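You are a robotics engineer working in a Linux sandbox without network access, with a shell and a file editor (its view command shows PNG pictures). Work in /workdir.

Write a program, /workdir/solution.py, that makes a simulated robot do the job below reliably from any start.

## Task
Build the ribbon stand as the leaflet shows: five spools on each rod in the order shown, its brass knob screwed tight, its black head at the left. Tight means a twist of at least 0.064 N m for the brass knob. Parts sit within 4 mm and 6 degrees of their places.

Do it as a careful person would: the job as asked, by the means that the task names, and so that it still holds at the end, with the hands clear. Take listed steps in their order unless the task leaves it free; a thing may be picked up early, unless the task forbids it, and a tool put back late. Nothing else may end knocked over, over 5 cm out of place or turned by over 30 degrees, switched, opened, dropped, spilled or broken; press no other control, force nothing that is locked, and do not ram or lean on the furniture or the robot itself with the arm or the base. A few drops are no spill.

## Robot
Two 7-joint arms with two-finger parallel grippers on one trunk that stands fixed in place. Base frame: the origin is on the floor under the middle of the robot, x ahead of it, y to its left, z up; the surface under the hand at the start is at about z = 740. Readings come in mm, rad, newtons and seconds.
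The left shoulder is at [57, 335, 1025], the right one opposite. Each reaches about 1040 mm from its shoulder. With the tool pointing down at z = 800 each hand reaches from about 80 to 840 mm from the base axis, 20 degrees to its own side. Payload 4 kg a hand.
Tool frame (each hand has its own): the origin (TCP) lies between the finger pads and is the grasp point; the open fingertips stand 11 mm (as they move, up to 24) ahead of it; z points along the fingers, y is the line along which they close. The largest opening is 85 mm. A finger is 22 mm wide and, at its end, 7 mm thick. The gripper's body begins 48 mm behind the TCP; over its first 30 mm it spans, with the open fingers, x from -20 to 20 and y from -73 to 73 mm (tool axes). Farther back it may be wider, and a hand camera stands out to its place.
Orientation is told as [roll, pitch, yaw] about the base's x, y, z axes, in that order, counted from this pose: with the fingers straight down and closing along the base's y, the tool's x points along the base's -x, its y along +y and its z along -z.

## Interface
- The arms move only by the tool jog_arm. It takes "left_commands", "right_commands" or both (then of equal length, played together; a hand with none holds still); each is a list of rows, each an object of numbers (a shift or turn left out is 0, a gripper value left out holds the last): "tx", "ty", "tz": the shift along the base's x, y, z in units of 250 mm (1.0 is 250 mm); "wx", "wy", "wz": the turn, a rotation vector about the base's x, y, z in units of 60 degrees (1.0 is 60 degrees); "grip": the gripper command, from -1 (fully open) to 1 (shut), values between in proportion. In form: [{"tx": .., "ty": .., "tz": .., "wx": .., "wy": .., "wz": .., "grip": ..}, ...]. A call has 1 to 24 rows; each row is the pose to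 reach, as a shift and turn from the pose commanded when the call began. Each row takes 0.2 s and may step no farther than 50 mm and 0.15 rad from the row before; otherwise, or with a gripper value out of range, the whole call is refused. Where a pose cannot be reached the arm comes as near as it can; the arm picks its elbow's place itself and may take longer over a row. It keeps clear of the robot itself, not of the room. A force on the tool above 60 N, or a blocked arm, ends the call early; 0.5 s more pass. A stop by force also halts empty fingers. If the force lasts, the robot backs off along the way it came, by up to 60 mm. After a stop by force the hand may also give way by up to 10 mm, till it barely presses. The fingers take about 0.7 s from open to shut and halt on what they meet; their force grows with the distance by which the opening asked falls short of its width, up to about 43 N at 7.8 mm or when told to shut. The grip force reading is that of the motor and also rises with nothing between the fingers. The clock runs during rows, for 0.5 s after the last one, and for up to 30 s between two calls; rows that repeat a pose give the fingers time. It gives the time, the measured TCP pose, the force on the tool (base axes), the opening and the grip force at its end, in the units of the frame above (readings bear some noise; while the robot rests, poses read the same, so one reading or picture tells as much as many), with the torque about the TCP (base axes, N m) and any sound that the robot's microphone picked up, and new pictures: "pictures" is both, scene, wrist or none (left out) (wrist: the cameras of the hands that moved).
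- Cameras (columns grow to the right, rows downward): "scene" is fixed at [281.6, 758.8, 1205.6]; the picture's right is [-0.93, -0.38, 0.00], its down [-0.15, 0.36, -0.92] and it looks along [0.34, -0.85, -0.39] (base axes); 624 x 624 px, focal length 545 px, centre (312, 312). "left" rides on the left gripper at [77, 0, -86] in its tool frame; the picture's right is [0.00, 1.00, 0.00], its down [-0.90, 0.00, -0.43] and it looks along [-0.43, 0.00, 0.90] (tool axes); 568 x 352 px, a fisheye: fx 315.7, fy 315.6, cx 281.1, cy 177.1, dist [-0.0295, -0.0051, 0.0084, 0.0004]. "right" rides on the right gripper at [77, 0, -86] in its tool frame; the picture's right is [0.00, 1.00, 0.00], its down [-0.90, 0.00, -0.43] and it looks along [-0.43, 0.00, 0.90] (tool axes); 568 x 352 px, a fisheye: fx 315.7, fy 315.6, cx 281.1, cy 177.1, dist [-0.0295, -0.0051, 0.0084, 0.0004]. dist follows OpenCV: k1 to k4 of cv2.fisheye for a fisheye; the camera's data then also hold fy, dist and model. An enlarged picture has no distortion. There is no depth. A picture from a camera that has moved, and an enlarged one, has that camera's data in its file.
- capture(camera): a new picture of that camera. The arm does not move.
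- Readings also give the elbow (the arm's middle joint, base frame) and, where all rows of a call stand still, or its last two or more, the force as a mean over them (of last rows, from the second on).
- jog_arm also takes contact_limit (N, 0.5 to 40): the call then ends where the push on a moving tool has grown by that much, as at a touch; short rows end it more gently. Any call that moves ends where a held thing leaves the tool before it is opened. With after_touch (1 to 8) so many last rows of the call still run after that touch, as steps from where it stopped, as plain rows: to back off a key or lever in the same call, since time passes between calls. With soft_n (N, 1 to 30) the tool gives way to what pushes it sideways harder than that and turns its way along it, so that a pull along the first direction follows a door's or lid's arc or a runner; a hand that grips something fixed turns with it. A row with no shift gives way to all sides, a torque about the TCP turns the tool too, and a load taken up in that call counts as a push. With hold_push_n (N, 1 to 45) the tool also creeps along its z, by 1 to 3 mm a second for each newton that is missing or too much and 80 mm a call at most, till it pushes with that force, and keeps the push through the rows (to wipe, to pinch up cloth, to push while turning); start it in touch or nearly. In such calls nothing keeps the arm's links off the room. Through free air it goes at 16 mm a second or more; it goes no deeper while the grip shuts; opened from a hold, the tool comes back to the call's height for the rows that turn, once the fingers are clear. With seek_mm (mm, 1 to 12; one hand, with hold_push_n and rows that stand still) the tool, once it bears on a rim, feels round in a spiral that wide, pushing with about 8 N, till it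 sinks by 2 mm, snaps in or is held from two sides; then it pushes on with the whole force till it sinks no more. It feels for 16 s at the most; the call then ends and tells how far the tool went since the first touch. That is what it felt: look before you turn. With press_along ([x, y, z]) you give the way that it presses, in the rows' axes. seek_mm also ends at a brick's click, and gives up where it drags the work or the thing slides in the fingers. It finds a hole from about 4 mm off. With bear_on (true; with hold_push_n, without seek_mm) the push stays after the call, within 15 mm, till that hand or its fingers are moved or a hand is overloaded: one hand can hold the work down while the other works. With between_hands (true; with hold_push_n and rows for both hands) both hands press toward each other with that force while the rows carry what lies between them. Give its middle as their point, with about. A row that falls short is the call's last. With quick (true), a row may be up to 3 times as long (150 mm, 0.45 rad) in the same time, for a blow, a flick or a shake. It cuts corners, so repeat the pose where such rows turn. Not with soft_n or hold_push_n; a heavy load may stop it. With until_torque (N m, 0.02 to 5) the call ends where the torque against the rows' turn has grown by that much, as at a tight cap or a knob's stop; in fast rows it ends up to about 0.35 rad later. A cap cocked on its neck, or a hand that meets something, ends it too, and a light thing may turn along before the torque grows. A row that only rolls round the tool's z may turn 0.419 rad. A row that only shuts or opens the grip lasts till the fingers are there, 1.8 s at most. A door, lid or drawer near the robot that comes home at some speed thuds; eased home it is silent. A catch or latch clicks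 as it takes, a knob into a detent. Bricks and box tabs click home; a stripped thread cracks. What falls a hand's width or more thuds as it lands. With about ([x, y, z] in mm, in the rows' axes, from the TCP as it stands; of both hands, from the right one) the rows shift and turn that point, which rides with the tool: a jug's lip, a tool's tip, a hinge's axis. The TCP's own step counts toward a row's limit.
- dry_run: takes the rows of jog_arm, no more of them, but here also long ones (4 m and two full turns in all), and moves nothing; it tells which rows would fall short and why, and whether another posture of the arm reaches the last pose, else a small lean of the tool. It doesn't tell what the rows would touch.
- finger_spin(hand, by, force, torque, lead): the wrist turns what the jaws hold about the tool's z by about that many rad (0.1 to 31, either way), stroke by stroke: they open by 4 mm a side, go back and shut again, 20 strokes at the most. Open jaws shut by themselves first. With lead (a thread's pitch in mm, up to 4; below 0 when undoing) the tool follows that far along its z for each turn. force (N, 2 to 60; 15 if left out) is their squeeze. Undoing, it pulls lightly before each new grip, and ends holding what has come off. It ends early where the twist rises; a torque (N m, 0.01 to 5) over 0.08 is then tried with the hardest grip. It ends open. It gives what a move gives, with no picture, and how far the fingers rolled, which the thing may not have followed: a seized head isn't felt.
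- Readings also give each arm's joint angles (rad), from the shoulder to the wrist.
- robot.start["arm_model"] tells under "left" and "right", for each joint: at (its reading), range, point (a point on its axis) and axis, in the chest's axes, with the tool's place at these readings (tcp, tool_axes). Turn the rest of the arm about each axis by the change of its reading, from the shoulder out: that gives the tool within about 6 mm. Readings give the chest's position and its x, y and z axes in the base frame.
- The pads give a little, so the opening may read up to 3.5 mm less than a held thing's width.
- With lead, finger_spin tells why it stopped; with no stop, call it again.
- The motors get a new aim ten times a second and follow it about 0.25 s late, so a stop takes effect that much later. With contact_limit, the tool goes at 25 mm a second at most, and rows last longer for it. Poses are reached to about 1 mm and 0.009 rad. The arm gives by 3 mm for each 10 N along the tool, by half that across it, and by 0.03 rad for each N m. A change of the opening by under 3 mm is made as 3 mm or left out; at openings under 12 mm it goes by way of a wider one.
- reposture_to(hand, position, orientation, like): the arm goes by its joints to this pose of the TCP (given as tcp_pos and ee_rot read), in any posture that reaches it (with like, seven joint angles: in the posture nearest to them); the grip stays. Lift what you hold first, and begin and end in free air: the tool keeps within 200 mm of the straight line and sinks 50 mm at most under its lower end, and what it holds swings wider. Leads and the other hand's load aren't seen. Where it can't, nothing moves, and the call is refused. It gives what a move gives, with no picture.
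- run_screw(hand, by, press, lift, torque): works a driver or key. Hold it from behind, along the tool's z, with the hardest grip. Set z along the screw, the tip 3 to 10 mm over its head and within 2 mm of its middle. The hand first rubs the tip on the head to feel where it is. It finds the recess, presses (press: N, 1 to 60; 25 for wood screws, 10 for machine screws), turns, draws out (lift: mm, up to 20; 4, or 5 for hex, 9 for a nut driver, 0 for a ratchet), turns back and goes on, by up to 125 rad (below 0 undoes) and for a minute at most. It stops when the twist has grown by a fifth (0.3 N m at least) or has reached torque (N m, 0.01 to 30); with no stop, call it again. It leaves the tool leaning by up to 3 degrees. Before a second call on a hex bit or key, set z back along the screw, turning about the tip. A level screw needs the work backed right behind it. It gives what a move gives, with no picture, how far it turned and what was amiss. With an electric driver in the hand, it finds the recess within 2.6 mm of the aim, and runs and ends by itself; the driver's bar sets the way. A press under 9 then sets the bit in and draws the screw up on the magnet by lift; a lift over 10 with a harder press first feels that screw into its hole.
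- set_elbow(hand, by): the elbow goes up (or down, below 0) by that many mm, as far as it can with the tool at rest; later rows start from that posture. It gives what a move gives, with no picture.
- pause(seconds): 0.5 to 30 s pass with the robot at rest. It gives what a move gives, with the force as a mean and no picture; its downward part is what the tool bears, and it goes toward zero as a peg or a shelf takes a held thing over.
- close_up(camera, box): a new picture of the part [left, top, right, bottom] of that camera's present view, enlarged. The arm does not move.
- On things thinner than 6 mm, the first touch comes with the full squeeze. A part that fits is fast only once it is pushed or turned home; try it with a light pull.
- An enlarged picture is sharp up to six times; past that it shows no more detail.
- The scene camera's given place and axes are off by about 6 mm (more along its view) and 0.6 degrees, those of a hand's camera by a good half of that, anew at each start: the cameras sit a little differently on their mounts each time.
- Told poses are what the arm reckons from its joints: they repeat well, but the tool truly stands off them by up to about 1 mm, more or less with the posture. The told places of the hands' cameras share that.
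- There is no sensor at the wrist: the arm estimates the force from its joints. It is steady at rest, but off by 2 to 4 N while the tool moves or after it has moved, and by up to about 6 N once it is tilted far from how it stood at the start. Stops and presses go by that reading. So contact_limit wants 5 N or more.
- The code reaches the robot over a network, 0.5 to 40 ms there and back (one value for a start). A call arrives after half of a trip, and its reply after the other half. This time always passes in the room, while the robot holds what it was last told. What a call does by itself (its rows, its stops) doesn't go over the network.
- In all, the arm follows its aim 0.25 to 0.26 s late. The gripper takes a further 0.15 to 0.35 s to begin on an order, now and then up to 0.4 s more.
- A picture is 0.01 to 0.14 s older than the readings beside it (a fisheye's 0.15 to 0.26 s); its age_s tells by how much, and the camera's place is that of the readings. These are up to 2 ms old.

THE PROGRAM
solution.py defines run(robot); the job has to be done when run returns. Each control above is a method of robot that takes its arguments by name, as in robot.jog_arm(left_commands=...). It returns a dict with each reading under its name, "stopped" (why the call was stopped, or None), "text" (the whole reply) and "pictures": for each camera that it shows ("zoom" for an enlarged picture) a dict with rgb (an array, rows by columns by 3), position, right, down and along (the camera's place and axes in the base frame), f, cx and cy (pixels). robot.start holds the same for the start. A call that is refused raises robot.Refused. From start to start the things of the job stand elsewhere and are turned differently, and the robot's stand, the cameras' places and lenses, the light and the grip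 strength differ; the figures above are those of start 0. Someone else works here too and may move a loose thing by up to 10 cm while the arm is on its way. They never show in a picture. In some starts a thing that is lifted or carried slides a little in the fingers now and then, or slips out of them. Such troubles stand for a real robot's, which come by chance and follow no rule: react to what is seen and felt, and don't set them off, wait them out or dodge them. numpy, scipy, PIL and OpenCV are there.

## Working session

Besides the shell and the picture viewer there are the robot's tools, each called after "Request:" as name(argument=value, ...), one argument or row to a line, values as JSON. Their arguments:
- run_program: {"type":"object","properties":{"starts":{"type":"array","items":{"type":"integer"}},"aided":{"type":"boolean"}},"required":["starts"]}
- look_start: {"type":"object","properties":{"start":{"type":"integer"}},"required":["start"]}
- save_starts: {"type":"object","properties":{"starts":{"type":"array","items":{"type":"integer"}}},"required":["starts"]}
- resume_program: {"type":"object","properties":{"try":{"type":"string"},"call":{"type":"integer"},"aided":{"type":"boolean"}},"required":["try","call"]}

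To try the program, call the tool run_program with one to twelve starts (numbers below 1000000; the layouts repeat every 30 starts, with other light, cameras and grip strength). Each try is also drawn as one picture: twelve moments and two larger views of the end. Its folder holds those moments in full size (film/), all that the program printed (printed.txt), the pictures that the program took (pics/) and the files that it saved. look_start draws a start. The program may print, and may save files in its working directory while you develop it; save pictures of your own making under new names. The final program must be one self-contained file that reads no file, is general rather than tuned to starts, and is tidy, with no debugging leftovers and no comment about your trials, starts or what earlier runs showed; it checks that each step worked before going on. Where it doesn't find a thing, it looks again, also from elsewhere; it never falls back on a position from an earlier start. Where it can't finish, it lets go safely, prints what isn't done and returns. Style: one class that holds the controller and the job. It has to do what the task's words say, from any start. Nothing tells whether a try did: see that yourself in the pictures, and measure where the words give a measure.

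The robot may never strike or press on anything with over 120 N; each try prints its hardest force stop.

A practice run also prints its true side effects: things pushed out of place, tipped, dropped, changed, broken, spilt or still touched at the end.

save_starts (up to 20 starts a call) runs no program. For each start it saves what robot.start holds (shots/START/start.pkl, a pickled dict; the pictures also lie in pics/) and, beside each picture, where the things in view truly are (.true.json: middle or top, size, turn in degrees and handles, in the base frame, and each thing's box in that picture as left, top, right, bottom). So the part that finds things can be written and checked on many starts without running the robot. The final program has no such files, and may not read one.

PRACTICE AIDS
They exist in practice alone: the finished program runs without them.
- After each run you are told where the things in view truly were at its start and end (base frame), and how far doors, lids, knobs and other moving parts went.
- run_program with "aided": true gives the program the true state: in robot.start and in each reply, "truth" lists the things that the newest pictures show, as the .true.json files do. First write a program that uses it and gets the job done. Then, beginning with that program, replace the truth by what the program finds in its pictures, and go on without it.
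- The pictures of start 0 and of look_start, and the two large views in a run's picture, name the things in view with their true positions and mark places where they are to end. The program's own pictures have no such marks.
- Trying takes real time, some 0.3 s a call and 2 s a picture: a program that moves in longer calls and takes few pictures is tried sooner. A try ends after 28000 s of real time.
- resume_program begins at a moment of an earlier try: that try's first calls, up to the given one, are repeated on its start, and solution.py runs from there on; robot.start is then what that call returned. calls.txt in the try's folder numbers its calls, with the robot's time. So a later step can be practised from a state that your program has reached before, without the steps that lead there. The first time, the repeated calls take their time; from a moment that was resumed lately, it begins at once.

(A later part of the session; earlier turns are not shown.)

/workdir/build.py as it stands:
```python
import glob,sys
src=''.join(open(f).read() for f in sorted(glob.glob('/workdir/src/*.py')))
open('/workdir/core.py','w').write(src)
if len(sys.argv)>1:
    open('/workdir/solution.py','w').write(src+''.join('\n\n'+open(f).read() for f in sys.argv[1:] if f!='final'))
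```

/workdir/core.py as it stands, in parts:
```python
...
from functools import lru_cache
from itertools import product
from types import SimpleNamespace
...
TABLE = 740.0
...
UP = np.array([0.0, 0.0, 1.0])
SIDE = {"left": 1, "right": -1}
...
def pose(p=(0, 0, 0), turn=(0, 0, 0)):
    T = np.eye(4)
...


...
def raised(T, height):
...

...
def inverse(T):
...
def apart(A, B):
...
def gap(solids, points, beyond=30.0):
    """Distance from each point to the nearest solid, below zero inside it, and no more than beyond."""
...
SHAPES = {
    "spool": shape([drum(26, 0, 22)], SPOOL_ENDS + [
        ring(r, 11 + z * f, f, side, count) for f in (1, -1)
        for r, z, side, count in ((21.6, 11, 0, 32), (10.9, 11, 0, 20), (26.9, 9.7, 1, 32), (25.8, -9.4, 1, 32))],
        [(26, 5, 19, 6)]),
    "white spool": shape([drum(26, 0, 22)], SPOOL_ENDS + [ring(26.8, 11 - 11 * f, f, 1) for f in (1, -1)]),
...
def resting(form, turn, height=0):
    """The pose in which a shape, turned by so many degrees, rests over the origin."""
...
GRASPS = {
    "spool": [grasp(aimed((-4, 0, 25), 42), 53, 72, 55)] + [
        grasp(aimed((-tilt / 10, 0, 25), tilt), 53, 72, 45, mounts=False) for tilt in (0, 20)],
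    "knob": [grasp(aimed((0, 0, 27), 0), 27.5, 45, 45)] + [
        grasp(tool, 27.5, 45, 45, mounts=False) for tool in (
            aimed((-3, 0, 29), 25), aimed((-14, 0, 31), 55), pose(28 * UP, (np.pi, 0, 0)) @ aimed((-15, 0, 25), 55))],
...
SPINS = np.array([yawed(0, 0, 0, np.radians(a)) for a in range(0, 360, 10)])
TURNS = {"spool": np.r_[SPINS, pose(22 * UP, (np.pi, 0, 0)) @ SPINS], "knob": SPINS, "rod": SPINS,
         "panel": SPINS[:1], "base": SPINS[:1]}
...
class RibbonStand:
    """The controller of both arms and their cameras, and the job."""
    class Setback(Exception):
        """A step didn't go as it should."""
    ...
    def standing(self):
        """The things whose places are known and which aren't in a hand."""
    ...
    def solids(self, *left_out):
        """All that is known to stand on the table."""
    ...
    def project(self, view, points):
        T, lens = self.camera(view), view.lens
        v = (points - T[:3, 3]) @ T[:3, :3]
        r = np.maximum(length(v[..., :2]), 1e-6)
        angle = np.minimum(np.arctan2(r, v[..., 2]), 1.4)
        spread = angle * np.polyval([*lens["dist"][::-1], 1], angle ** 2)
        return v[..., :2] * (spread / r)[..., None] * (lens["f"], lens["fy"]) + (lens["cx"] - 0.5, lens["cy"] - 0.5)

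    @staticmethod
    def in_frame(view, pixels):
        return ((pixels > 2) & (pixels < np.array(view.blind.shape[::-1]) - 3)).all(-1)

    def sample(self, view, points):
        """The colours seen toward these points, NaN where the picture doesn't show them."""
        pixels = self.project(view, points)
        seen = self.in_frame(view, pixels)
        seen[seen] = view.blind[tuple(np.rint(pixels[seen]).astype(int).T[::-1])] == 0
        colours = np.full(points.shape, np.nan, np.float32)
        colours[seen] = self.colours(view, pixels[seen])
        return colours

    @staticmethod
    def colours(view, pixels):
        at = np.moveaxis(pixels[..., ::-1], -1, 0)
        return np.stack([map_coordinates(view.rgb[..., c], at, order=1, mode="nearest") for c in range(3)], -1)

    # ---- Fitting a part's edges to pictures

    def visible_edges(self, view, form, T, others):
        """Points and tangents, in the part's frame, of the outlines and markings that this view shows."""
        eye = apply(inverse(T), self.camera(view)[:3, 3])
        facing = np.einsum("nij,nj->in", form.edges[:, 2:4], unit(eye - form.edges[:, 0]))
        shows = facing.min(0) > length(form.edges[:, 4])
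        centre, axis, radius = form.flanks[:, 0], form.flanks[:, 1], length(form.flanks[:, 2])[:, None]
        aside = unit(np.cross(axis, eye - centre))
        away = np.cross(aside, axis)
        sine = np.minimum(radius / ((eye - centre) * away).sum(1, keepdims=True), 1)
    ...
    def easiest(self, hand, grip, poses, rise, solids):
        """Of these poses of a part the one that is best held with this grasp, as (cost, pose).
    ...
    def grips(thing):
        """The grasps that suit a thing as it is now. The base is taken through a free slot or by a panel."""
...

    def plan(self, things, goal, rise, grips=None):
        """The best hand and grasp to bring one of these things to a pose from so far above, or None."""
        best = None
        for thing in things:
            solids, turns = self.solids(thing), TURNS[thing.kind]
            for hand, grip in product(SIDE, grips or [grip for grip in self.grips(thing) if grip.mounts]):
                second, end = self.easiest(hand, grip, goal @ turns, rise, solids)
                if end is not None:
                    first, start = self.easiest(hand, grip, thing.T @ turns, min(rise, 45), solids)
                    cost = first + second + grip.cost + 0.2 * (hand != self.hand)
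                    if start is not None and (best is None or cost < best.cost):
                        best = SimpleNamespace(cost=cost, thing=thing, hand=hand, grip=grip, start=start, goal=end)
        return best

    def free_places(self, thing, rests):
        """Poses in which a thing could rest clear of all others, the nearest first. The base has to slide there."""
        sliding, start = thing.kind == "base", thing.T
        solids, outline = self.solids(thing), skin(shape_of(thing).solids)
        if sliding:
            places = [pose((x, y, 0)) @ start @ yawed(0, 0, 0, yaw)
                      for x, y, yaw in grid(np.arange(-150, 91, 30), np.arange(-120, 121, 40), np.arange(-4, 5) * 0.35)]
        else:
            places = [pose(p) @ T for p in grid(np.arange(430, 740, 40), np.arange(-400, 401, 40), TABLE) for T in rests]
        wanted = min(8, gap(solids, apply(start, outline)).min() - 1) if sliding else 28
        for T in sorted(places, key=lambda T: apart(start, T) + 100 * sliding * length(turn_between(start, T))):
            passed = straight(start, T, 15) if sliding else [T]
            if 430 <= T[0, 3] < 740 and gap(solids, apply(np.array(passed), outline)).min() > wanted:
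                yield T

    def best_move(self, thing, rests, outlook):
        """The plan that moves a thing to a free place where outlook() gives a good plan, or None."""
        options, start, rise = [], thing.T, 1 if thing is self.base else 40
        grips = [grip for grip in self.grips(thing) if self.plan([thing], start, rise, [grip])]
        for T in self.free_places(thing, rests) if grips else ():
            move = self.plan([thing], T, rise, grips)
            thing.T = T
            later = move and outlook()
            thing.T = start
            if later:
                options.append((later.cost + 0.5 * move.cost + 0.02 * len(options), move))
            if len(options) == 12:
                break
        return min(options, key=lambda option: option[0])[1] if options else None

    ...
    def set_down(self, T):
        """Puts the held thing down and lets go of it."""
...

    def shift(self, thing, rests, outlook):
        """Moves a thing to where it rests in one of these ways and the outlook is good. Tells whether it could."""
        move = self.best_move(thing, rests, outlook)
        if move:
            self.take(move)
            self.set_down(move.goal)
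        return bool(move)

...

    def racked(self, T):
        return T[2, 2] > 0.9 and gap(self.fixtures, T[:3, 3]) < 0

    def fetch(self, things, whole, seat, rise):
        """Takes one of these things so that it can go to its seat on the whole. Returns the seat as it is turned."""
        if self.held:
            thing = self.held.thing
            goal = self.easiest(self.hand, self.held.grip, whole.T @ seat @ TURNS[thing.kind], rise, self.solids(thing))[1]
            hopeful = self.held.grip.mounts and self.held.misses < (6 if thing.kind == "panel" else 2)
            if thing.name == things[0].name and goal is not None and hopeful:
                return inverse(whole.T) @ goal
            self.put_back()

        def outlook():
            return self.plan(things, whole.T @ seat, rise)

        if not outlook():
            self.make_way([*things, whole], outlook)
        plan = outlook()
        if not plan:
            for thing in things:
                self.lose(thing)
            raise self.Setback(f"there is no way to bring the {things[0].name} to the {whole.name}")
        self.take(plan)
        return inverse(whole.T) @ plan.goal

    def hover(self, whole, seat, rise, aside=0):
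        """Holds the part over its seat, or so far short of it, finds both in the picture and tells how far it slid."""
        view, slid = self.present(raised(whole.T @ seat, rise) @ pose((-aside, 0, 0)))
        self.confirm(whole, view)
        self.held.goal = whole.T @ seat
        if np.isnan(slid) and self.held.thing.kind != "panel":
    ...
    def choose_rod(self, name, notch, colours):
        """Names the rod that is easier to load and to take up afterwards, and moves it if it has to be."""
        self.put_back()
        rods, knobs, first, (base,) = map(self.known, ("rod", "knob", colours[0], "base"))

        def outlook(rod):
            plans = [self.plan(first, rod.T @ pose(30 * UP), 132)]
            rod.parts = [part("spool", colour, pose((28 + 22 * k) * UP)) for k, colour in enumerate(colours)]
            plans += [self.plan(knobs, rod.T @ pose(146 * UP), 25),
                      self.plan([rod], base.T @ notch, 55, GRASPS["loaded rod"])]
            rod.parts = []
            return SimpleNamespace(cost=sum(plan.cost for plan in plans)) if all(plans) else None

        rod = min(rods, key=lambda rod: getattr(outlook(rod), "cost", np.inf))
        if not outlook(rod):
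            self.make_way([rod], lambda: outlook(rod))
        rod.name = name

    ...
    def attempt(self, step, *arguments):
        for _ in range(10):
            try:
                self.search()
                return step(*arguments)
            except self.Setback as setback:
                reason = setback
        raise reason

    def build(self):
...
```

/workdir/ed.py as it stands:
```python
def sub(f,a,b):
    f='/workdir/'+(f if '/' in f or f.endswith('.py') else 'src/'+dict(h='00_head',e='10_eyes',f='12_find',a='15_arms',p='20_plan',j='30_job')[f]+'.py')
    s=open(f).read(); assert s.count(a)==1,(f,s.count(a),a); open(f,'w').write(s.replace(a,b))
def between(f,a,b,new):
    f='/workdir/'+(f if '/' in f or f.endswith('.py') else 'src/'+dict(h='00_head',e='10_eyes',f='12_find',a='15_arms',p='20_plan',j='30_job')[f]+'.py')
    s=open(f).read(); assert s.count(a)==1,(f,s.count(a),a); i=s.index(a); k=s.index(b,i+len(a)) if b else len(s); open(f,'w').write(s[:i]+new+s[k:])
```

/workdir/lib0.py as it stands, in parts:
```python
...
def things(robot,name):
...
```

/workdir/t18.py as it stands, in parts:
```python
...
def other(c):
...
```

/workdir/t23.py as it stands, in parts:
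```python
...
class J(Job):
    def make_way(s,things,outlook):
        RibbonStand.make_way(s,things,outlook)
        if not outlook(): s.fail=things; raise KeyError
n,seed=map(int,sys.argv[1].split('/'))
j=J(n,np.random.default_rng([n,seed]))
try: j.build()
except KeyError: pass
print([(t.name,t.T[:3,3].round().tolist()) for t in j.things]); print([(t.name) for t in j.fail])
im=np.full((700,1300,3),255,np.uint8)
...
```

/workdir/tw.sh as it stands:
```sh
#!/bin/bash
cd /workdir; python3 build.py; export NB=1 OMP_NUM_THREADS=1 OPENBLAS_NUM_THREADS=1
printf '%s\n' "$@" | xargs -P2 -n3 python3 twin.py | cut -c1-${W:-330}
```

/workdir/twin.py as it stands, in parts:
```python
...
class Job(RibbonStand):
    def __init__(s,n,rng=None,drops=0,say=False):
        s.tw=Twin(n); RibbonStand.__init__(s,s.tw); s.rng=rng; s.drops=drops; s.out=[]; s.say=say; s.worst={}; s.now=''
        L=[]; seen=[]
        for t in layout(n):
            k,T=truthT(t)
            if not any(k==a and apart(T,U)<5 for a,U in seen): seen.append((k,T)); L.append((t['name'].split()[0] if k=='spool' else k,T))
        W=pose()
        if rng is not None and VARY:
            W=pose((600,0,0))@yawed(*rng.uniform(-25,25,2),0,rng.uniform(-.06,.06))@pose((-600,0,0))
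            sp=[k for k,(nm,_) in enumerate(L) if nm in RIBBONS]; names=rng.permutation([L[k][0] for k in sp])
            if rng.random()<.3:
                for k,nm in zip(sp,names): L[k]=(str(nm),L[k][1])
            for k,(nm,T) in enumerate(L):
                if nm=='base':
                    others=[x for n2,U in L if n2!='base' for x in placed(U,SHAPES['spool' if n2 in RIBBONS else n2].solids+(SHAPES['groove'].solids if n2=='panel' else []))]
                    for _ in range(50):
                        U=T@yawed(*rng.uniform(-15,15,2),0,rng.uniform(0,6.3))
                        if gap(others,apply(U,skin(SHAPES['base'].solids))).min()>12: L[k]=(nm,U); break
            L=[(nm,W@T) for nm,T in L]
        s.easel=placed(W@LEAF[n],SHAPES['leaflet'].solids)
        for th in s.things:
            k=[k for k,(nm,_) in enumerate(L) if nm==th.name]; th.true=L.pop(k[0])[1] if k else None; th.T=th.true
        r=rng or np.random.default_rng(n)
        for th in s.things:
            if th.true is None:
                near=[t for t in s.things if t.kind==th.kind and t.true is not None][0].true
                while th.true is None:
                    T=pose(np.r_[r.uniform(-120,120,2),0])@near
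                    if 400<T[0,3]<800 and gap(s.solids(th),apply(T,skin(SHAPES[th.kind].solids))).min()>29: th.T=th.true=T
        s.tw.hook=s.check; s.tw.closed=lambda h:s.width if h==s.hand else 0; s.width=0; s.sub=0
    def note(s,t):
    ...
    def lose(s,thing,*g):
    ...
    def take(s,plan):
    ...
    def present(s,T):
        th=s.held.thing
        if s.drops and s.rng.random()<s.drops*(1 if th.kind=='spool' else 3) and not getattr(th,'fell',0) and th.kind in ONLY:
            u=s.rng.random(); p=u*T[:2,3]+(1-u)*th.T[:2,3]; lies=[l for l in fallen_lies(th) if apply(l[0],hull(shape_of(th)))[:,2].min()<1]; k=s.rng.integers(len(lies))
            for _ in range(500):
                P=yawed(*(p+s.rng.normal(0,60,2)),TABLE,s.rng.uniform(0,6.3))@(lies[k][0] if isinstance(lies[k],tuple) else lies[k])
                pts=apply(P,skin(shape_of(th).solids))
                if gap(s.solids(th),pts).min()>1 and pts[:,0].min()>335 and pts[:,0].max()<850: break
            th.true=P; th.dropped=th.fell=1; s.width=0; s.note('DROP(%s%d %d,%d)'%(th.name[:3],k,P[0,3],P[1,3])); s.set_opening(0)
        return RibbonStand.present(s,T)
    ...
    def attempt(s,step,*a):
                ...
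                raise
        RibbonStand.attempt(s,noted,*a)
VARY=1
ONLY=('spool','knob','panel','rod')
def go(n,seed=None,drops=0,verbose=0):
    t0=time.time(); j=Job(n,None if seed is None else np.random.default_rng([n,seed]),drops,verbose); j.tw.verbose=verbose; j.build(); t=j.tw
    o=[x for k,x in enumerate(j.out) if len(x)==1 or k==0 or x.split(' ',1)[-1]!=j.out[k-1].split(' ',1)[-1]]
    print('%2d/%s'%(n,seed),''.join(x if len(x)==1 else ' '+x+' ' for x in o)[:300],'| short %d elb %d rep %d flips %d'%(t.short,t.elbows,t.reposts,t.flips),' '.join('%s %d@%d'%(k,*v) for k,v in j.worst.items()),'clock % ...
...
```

```bash
cd /workdir; kill -- -$(cat /tmp/bash_jobs.1000/db2917cb2999/pid); cat > /tmp/e.py <<'EOF'
from ed import *
between('p','''    def plan(self''','''    def free_places''','''    def holds(self, thing, rise, grips):
        """Each way in which a hand can take a thing with one of these grasps: a plan that lacks its goal."""
        for hand, grip in product(SIDE, grips):
            cost, start = self.easiest(hand, grip, thing.T @ TURNS[thing.kind], min(rise, 45), self.solids(thing))
            if start is not None:
                cost += grip.cost + 0.2 * (hand != self.hand)
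                yield SimpleNamespace(cost=cost, thing=thing, hand=hand, grip=grip, start=start, goal=None)

    def best_plan(self, holds, goal, rise):
        """The best of these holds to bring its thing to a pose from so far above, or None."""
        best = None
        for hold in sorted(holds, key=lambda hold: hold.cost):
            if best and best.cost < hold.cost:
                break
            cost, end = self.easiest(hold.hand, hold.grip, goal @ TURNS[hold.thing.kind], rise, self.solids(hold.thing))
            if end is not None and (not best or hold.cost + cost < best.cost):
                best = SimpleNamespace(**{**vars(hold), "cost": hold.cost + cost, "goal": end})
        return best

    def plan(self, things, goal, rise, grips=None):
        """The best way to bring one of these things to a pose, with one of the grasps that mount if none are given."""
        holds = [hold for thing in things
                 for hold in self.holds(thing, rise, grips or [grip for grip in self.grips(thing) if grip.mounts])]
        return self.best_plan(holds, goal, rise)

''')
sub('p','''        grips = [grip for grip in self.grips(thing) if self.plan([thing], start, rise, [grip])]
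        for T in self.free_places(thing, rests) if grips else ():
            move = self.plan([thing], T, rise, grips)
''','''        holds = list(self.holds(thing, rise, self.grips(thing)))
        for T in self.free_places(thing, rests) if holds else ():
            move = self.best_plan(holds, T, rise)
''')
sub('twin.py','''        if not outlook(): s.fail''','''        if not outlook(): s.fail''') if 0 else 0
sub('/workdir/tw.sh'[8:] if 0 else './tw.sh','| cut','| stdbuf -oL cut')
sub('./tw.sh','-n3','-n1')
EOF
python3 /tmp/e.py; python3 build.py; export NB=1 OMP_NUM_THREADS=1; (timeout 200 python3 t23.py 1/4 a > /tmp/a0 2>&1 &  D=0.33 ONLY=knob V=1 timeout 100 python3 twin.py 0/1 | grep -v "^[0-9]* [lr] " | cut -c1-200 | tail -30; wait); cut -c1-600 /tmp/a0
```

```text
## red:r1.0
## ora:r1.3
## yel:r1.4
## gre:r1.3
## tea:r1.5
## kno:l0.8
## DROP(kno1 634,3)
## kno:l0.7
## DROP(kno1 527,378)
## kno:l0.8
## kno:l0.9
## kno:l0.6
## fro:l0.5
## bla:r1.1
## blu:r1.6
## pur:l1.6
## pin:r1.5
## whi:r1.3
## [326 there is no way to bring the knob to the rear rod]
## [335 there is no way to bring the knob to the rear rod]
## [343 there is no way to bring the knob to the rear rod]
## [351 there is no way to bring the knob to the rear rod]
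## [359 there is no way to bring the knob to the rear rod]
## [367 there is no way to bring the knob to the rear rod]
## [375 there is no way to bring the knob to the rear rod]
## [383 there is no way to bring the knob to the rear rod]
## [391 there is no way to bring the knob to the rear rod]
## [399 there is no way to bring the knob to the rear rod]
Stopped, as there is no way to bring the knob to the rear rod. Not done: starting the knob on the rear rod, tightening the knob on the rear rod, laying the rear rod into its notches.
 0/1  pan:l1.2  bas:l0.7  pan:l0.8  red:r1.0  ora:r1.3  yel:r1.4  gre:r1.3  tea:r1.5  kno:l0.8  DROP(kno1 634,3)  kno:l0.7  DROP(kno1 527,378)  kno:l0.8  kno:l0.9  kno:l0.6  fro:l0.5  bla:r1.1  blu:r1
[('base', [589.0, 4.0, 758.0]), ('rod', [451.0, 175.0, 740.0]), ('knob', [551.0, 199.0, 740.0]), ('front rod', [630.0, 237.0, 740.0]), ('knob', [538.0, 283.0, 740.0]), ('orange', [748.0, -30.0, 740.0]), ('yellow', [741.0, -144.0, 740.0]), ('green', [561.0, -228.0, 740.0]), ('teal', [462.0, -57.0, 740.0]), ('black', [792.0, -278.0, 740.0]), ('blue', [751.0, -416.0, 740.0]), ('purple', [551.0, -374.0, 740.0]), ('pink', [677.0, -283.0, 740.0]), ('white', [616.0, -458.0, 740.0])]
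['orange', 'front rod']
left [(0, np.float64(0.53), -4), (1, np.float64(0.45), -4), (2, np.float64(0.65), -4), (3, np.float64(0.86), -4), (4, np.float64(1.08), -4), (26, np.float64(1.04), -1), (27, np.float64(0.82), -3), (28, np.float64(0.61), -4), (29, np.float64(0.45), -4), (30, np.float64(0.58), -4), (31, np.float64(0.84), -4), (32, np.float64(1.08), -4), (34, np.float64(1.04), -4), (35, np.float64(0.8), -4)]
left []
left [(0, np.float64(0.78), -4), (1, np.float64(0.86), -1), (2, np.float64(0.95), -3), (3, np.float64(1.05), -4), (27, np.float64(1.03), -4), (28, np.float64(0.93), -4), (29, np.float64(0.84), -4), (30, np.float64(0.77), -2), (31, np.float64(0.72), -4), (32, np.float64(0.69), -4), (33, np.float64(0.68), -4), (34, np.float64(0.69), -4), (35, np.float64(0.73), -4)]
right [(0, np.float64(0.8), -4), (1, np.float64(1.02), -4), (3, np.float64(1.05), -4), (4, np.float64(0.85), -4), (5, np.float64(0.61), -4), (6, np.float64(0.49), -3), (7, np.float64(0.46), 0), (8, np.float64(0.66), 0), (9, np.float64(0.88), 3), (31, np.float64(0.93), -4), (32, np.float64(0.71), -4), (33, np.float64(0.5), -4), (34, np.float64(0.48), -4), (35, np.float64(0.56), -4)]
right []
right [(0, np.float64(0.57), -4), (1, np.float64(0.53), -1), (2, np.float64(0.52), -3), (3, np.float64(0.53), -4), (4, np.float64(0.56), -3), (5, np.float64(0.61), -4), (6, np.float64(0.69), -4), (7, np.float64(0.77), -2), (8, np.float64(0.87), -1), (9, np.float64(0.98), -1), (10, np.float64(1.09), 5), (31, np.float64(1.0), -4), (32, np.float64(0.89), -4), (33, np.float64(0.79), -4), (34, np.float64(0.7), -4), (35, np.float64(0.63), -4)]
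```

View /workdir/v/a.png

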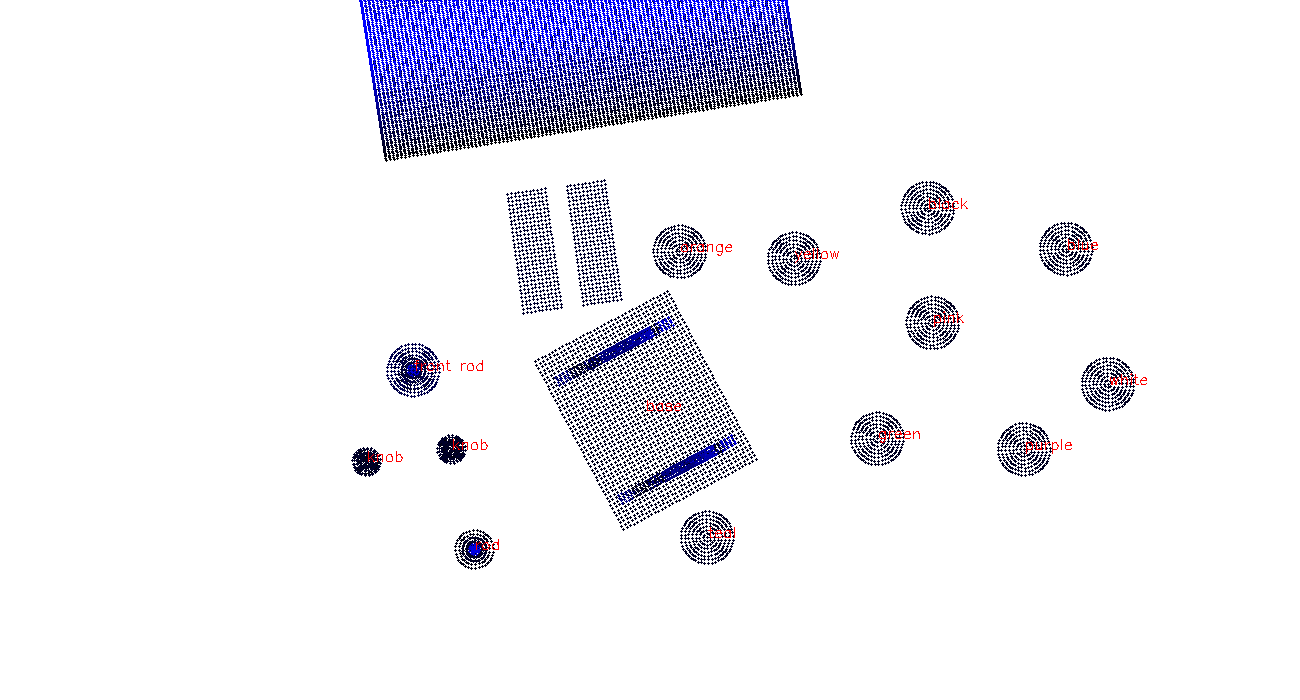

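```bash
cd /workdir; cat > /tmp/e.py <<'EOF'
from ed import *
between('j','''    def shift(self''','''    def fetch(self''','''    def racked(self, T):
        return T[2, 2] > 0.9 and gap(self.fixtures, T[:3, 3]) < 0

    def shift(self, thing, outlook):
        """Stands a thing up in a place where the outlook gives a plan, and tells whether there was one.

        A knob that is upside down is only laid on its side.
        """
        if thing.kind == "knob" and thing.T[2, 2] < -0.5:
            move = self.best_move(thing, SPINS[::3] @ resting(SHAPES["knob"], (0, 90, 0)),
                                  lambda: self.plan([thing], pose((*thing.T[:2, 3], TABLE)), 40, GRASPS["knob"]))
        else:
            rests = SPINS[::3] @ pose(16 * UP) if thing.kind == "panel" else SPINS[:1]
            move = not self.racked(thing.T) and self.best_move(thing, rests, outlook)
        if move:
            self.take(move)
            self.set_down(move.goal)
        return bool(move)

    def make_way(self, things, outlook):
        """Moves one of these things, or else one that is in their way, for a better outlook. Tells whether it did."""
        def any_hold():
            return next(self.holds(things[0], 40, self.grips(things[0])), None)

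        if any(self.shift(thing, outlook) for thing in things):
            return True
        aim = outlook if any_hold() else any_hold
        others = sorted(self.standing(), key=lambda other: apart(other.T, things[0].T))
        return any(self.supposing(other, raised(other.T, -TABLE), aim) and self.shift(other, aim) for other in others)

''')
sub('j','''        if not outlook():
            self.make_way([*things, whole], outlook)
        plan = outlook()
        if not plan:
            for thing in things:
                self.lose(thing)
            raise self.Setback(f"there is no way to bring the {things[0].name} to the {whole.name}")
        self.take(plan)
        return inverse(whole.T) @ plan.goal
''','''        for _ in range(5):
            plan = outlook()
            if plan:
                self.take(plan)
                return inverse(whole.T) @ plan.goal
            if not self.make_way([*things, whole], outlook):
                break
        for thing in things:
            self.lose(thing)
        raise self.Setback(f"there is no way to bring the {things[0].name} to the {whole.name}")
''')
sub('j','''            self.make_way([rod], lambda: outlook(rod))''','''            self.shift(rod, lambda: outlook(rod))''')
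between('p','''    def best_move(self''',None,'''    @staticmethod
    def supposing(thing, T, outlook):
        """What the outlook gives if the thing is in this pose."""
        real, thing.T = thing.T, T
        plan = outlook()
        thing.T = real
        return plan

    def best_move(self, thing, rests, outlook):
        """The plan that moves a thing to a free place where the outlook gives a good plan, or None."""
        options, rise = [], 1 if thing is self.base else 40
        holds = list(self.holds(thing, rise, self.grips(thing)))
        for T in islice(self.free_places(thing, rests), 300 if holds else 0):
            move = self.best_plan(holds, T, rise)
            later = move and self.supposing(thing, T, outlook)
            if later:
                options.append((later.cost + 0.5 * move.cost + 0.02 * len(options), move))
            if len(options) == 12:
                break
        return min(options, key=lambda option: option[0])[1] if options else None
''')
sub('h','from itertools import product','from itertools import islice, product')
sub('twin.py',"for _ in range(10)" ,"") if 0 else 0
sub('twin.py','''        RibbonStand.attempt(s,noted,*a)''','''        RibbonStand.attempt(s,noted,*a)
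    def make_way(s,things,outlook):
        r=RibbonStand.make_way(s,things,outlook)
        if not r: s.note('NOWAY(%s %s)'%(things[0].name,things[0].T[:3,3].round())); raise Stop
        return r
class Stop(Exception): pass''')
sub('twin.py','''j.build(); t=j.tw''','''t=j.tw
    try: j.build()
    except Stop: pass''')
sub('twin.py',"j.tw.verbose=verbose; t=j.tw","j.tw.verbose=verbose; t=j.tw")
sub('twin.py',"not getattr(th,'fell',0) and th.kind in ONLY","not getattr(th,'fell',0) and th.kind in ONLY and not s.dropped_kinds.count(th.kind)>1")
sub('twin.py',"th.true=P; th.dropped","s.dropped_kinds.append(th.kind); th.true=P; th.dropped")
sub('twin.py',"s.out=[]; s.say","s.out=[]; s.dropped_kinds=[]; s.say")
EOF
python3 /tmp/e.py; (W=420 timeout 100 ./tw.sh 1/4 0;  W=420 D=0.33 ONLY=knob timeout 450 ./tw.sh 0/1 1/1 2/1 3/1 4/1 5/1 6/1 7/1 8/1 9/1 10/1 11/1) | sed -E 's/\| short.* link/| link/'
```

```text
 0/None llrrrrrlrrrlrrlr | link 64@366 arms 209@249 body 16@30 easel 100@1 clock 761 t12
 1/4 lll bas:l0.1 llllllrrrrrll | link 66@79 arms 121@90 body 7@220 easel 58@33 clock 717 t20
 1/1  bas:l0.0 llrrrrrl DROP(kno0 637,313) l DROP(kno0 463,281)  kno:l1.3  kno:l0.8 lrrlrr NOWAY(knob [638. 314. 752.])  | link 77@76 arms 180@51 body 14@125 easel 55@299 clock 669 t33
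 0/1 l bas:l0.7 lrrrrrl DROP(kno1 634,3) l DROP(kno1 527,378)  kno:l0.8  kno:l0.9  kno:l0.6 lrrlrr bas:r0.4  kno:l0.9  kno:l1.1  kno:l0.5 r | link 65@132 arms 158@236 body 10@357 easel 100@1 clock 883 t51
 3/1 llrrrrrl DROP(kno1 599,275) l DROP(kno0 459,331)  kno:l0.6  kno:l0.7 lrrlrr kno:l0.9  kno:l0.6 l | link 82@280 arms 143@54 body 10@87 easel 94@34 clock 867 t49
 2/1 lrrrrlrl DROP(kno0 664,207) l DROP(kno1 610,279)  kno:l0.8  kno:l0.5 rrrrrr kno:l0.8 r | link 38@242 arms 238@425 body 8@90 easel 56@99 clock 848 t69
 4/1 l bas:r0.3 lrrllll DROP(kno0 549,392) l DROP(kno0 491,291)  kno:r1.4  kno:l0.8 llllrr kno:l0.6 l | link 51@240 arms 129@159 body 11@84 easel 20@280 clock 855 t36
 6/1 llrrllll DROP(kno0 515,142) l DROP(kno0 393,208)  kno:l0.7  kno:l0.5 rrrrrrr kno:l0.9  kno:l1.0 l | link 65@236 arms 130@79 body 11@227 easel 22@49 clock 836 t33
 5/1 lrrrrrrl DROP(kno1 448,115) l DROP(kno1 398,191)  kno:r1.0  kno:l1.0 rlllrr kno:l1.6  kno:l0.8  kno:l1.2 l | link 34@245 arms 96@168 body 12@22 easel 100@1 clock 883 t87
 7/1 llrrrrll DROP(kno0 537,463) l DROP(kno0 390,488)  kno:l0.4  kno:l0.5 rrrlrr kno:l1.2  kno:l1.0 l | link 65@93 arms 137@41 body 15@62 easel 70@37 clock 829 t30
 8/1 lllrrrrl DROP(kno0 509,232) l DROP(kno1 470,284)  kno:l1.1  kno:l0.8  kno:l0.5 rlrrrr kno:l1.0  kno:l0.6 l | link 55@243 arms 106@97 body 6@84 easel 96@242 clock 836 t38
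 9/1 rlrrllrl DROP(kno0 450,248) l DROP(kno0 434,258)  kno:l0.7  kno:l0.8 lrrlrr NOWAY(knob [435. 259. 752.])  | link 71@77 arms 163@89 body 7@85 easel 30@43 clock 662 t28
10/1 llrrrrrl DROP(kno1 500,64) l DROP(kno1 481,238)  kno:l1.6  kno:l0.8  kno:l0.6 lrrrrr kno:l1.4  kno:r1.1  kno:r1.0 r | link 67@71 arms 136@43 body 7@153 easel 100@1 clock 930 t65
11/1 llrrrrrl DROP(kno1 440,146) l DROP(kno1 531,227)  kno:l1.9  kno:l1.0  kno:l0.8 rrrlrr kno:l1.2  kno:l0.9  kno:l0.5 l | link 51@420 arms 111@246 body 7@136 easel 19@46 clock 843 t67
```

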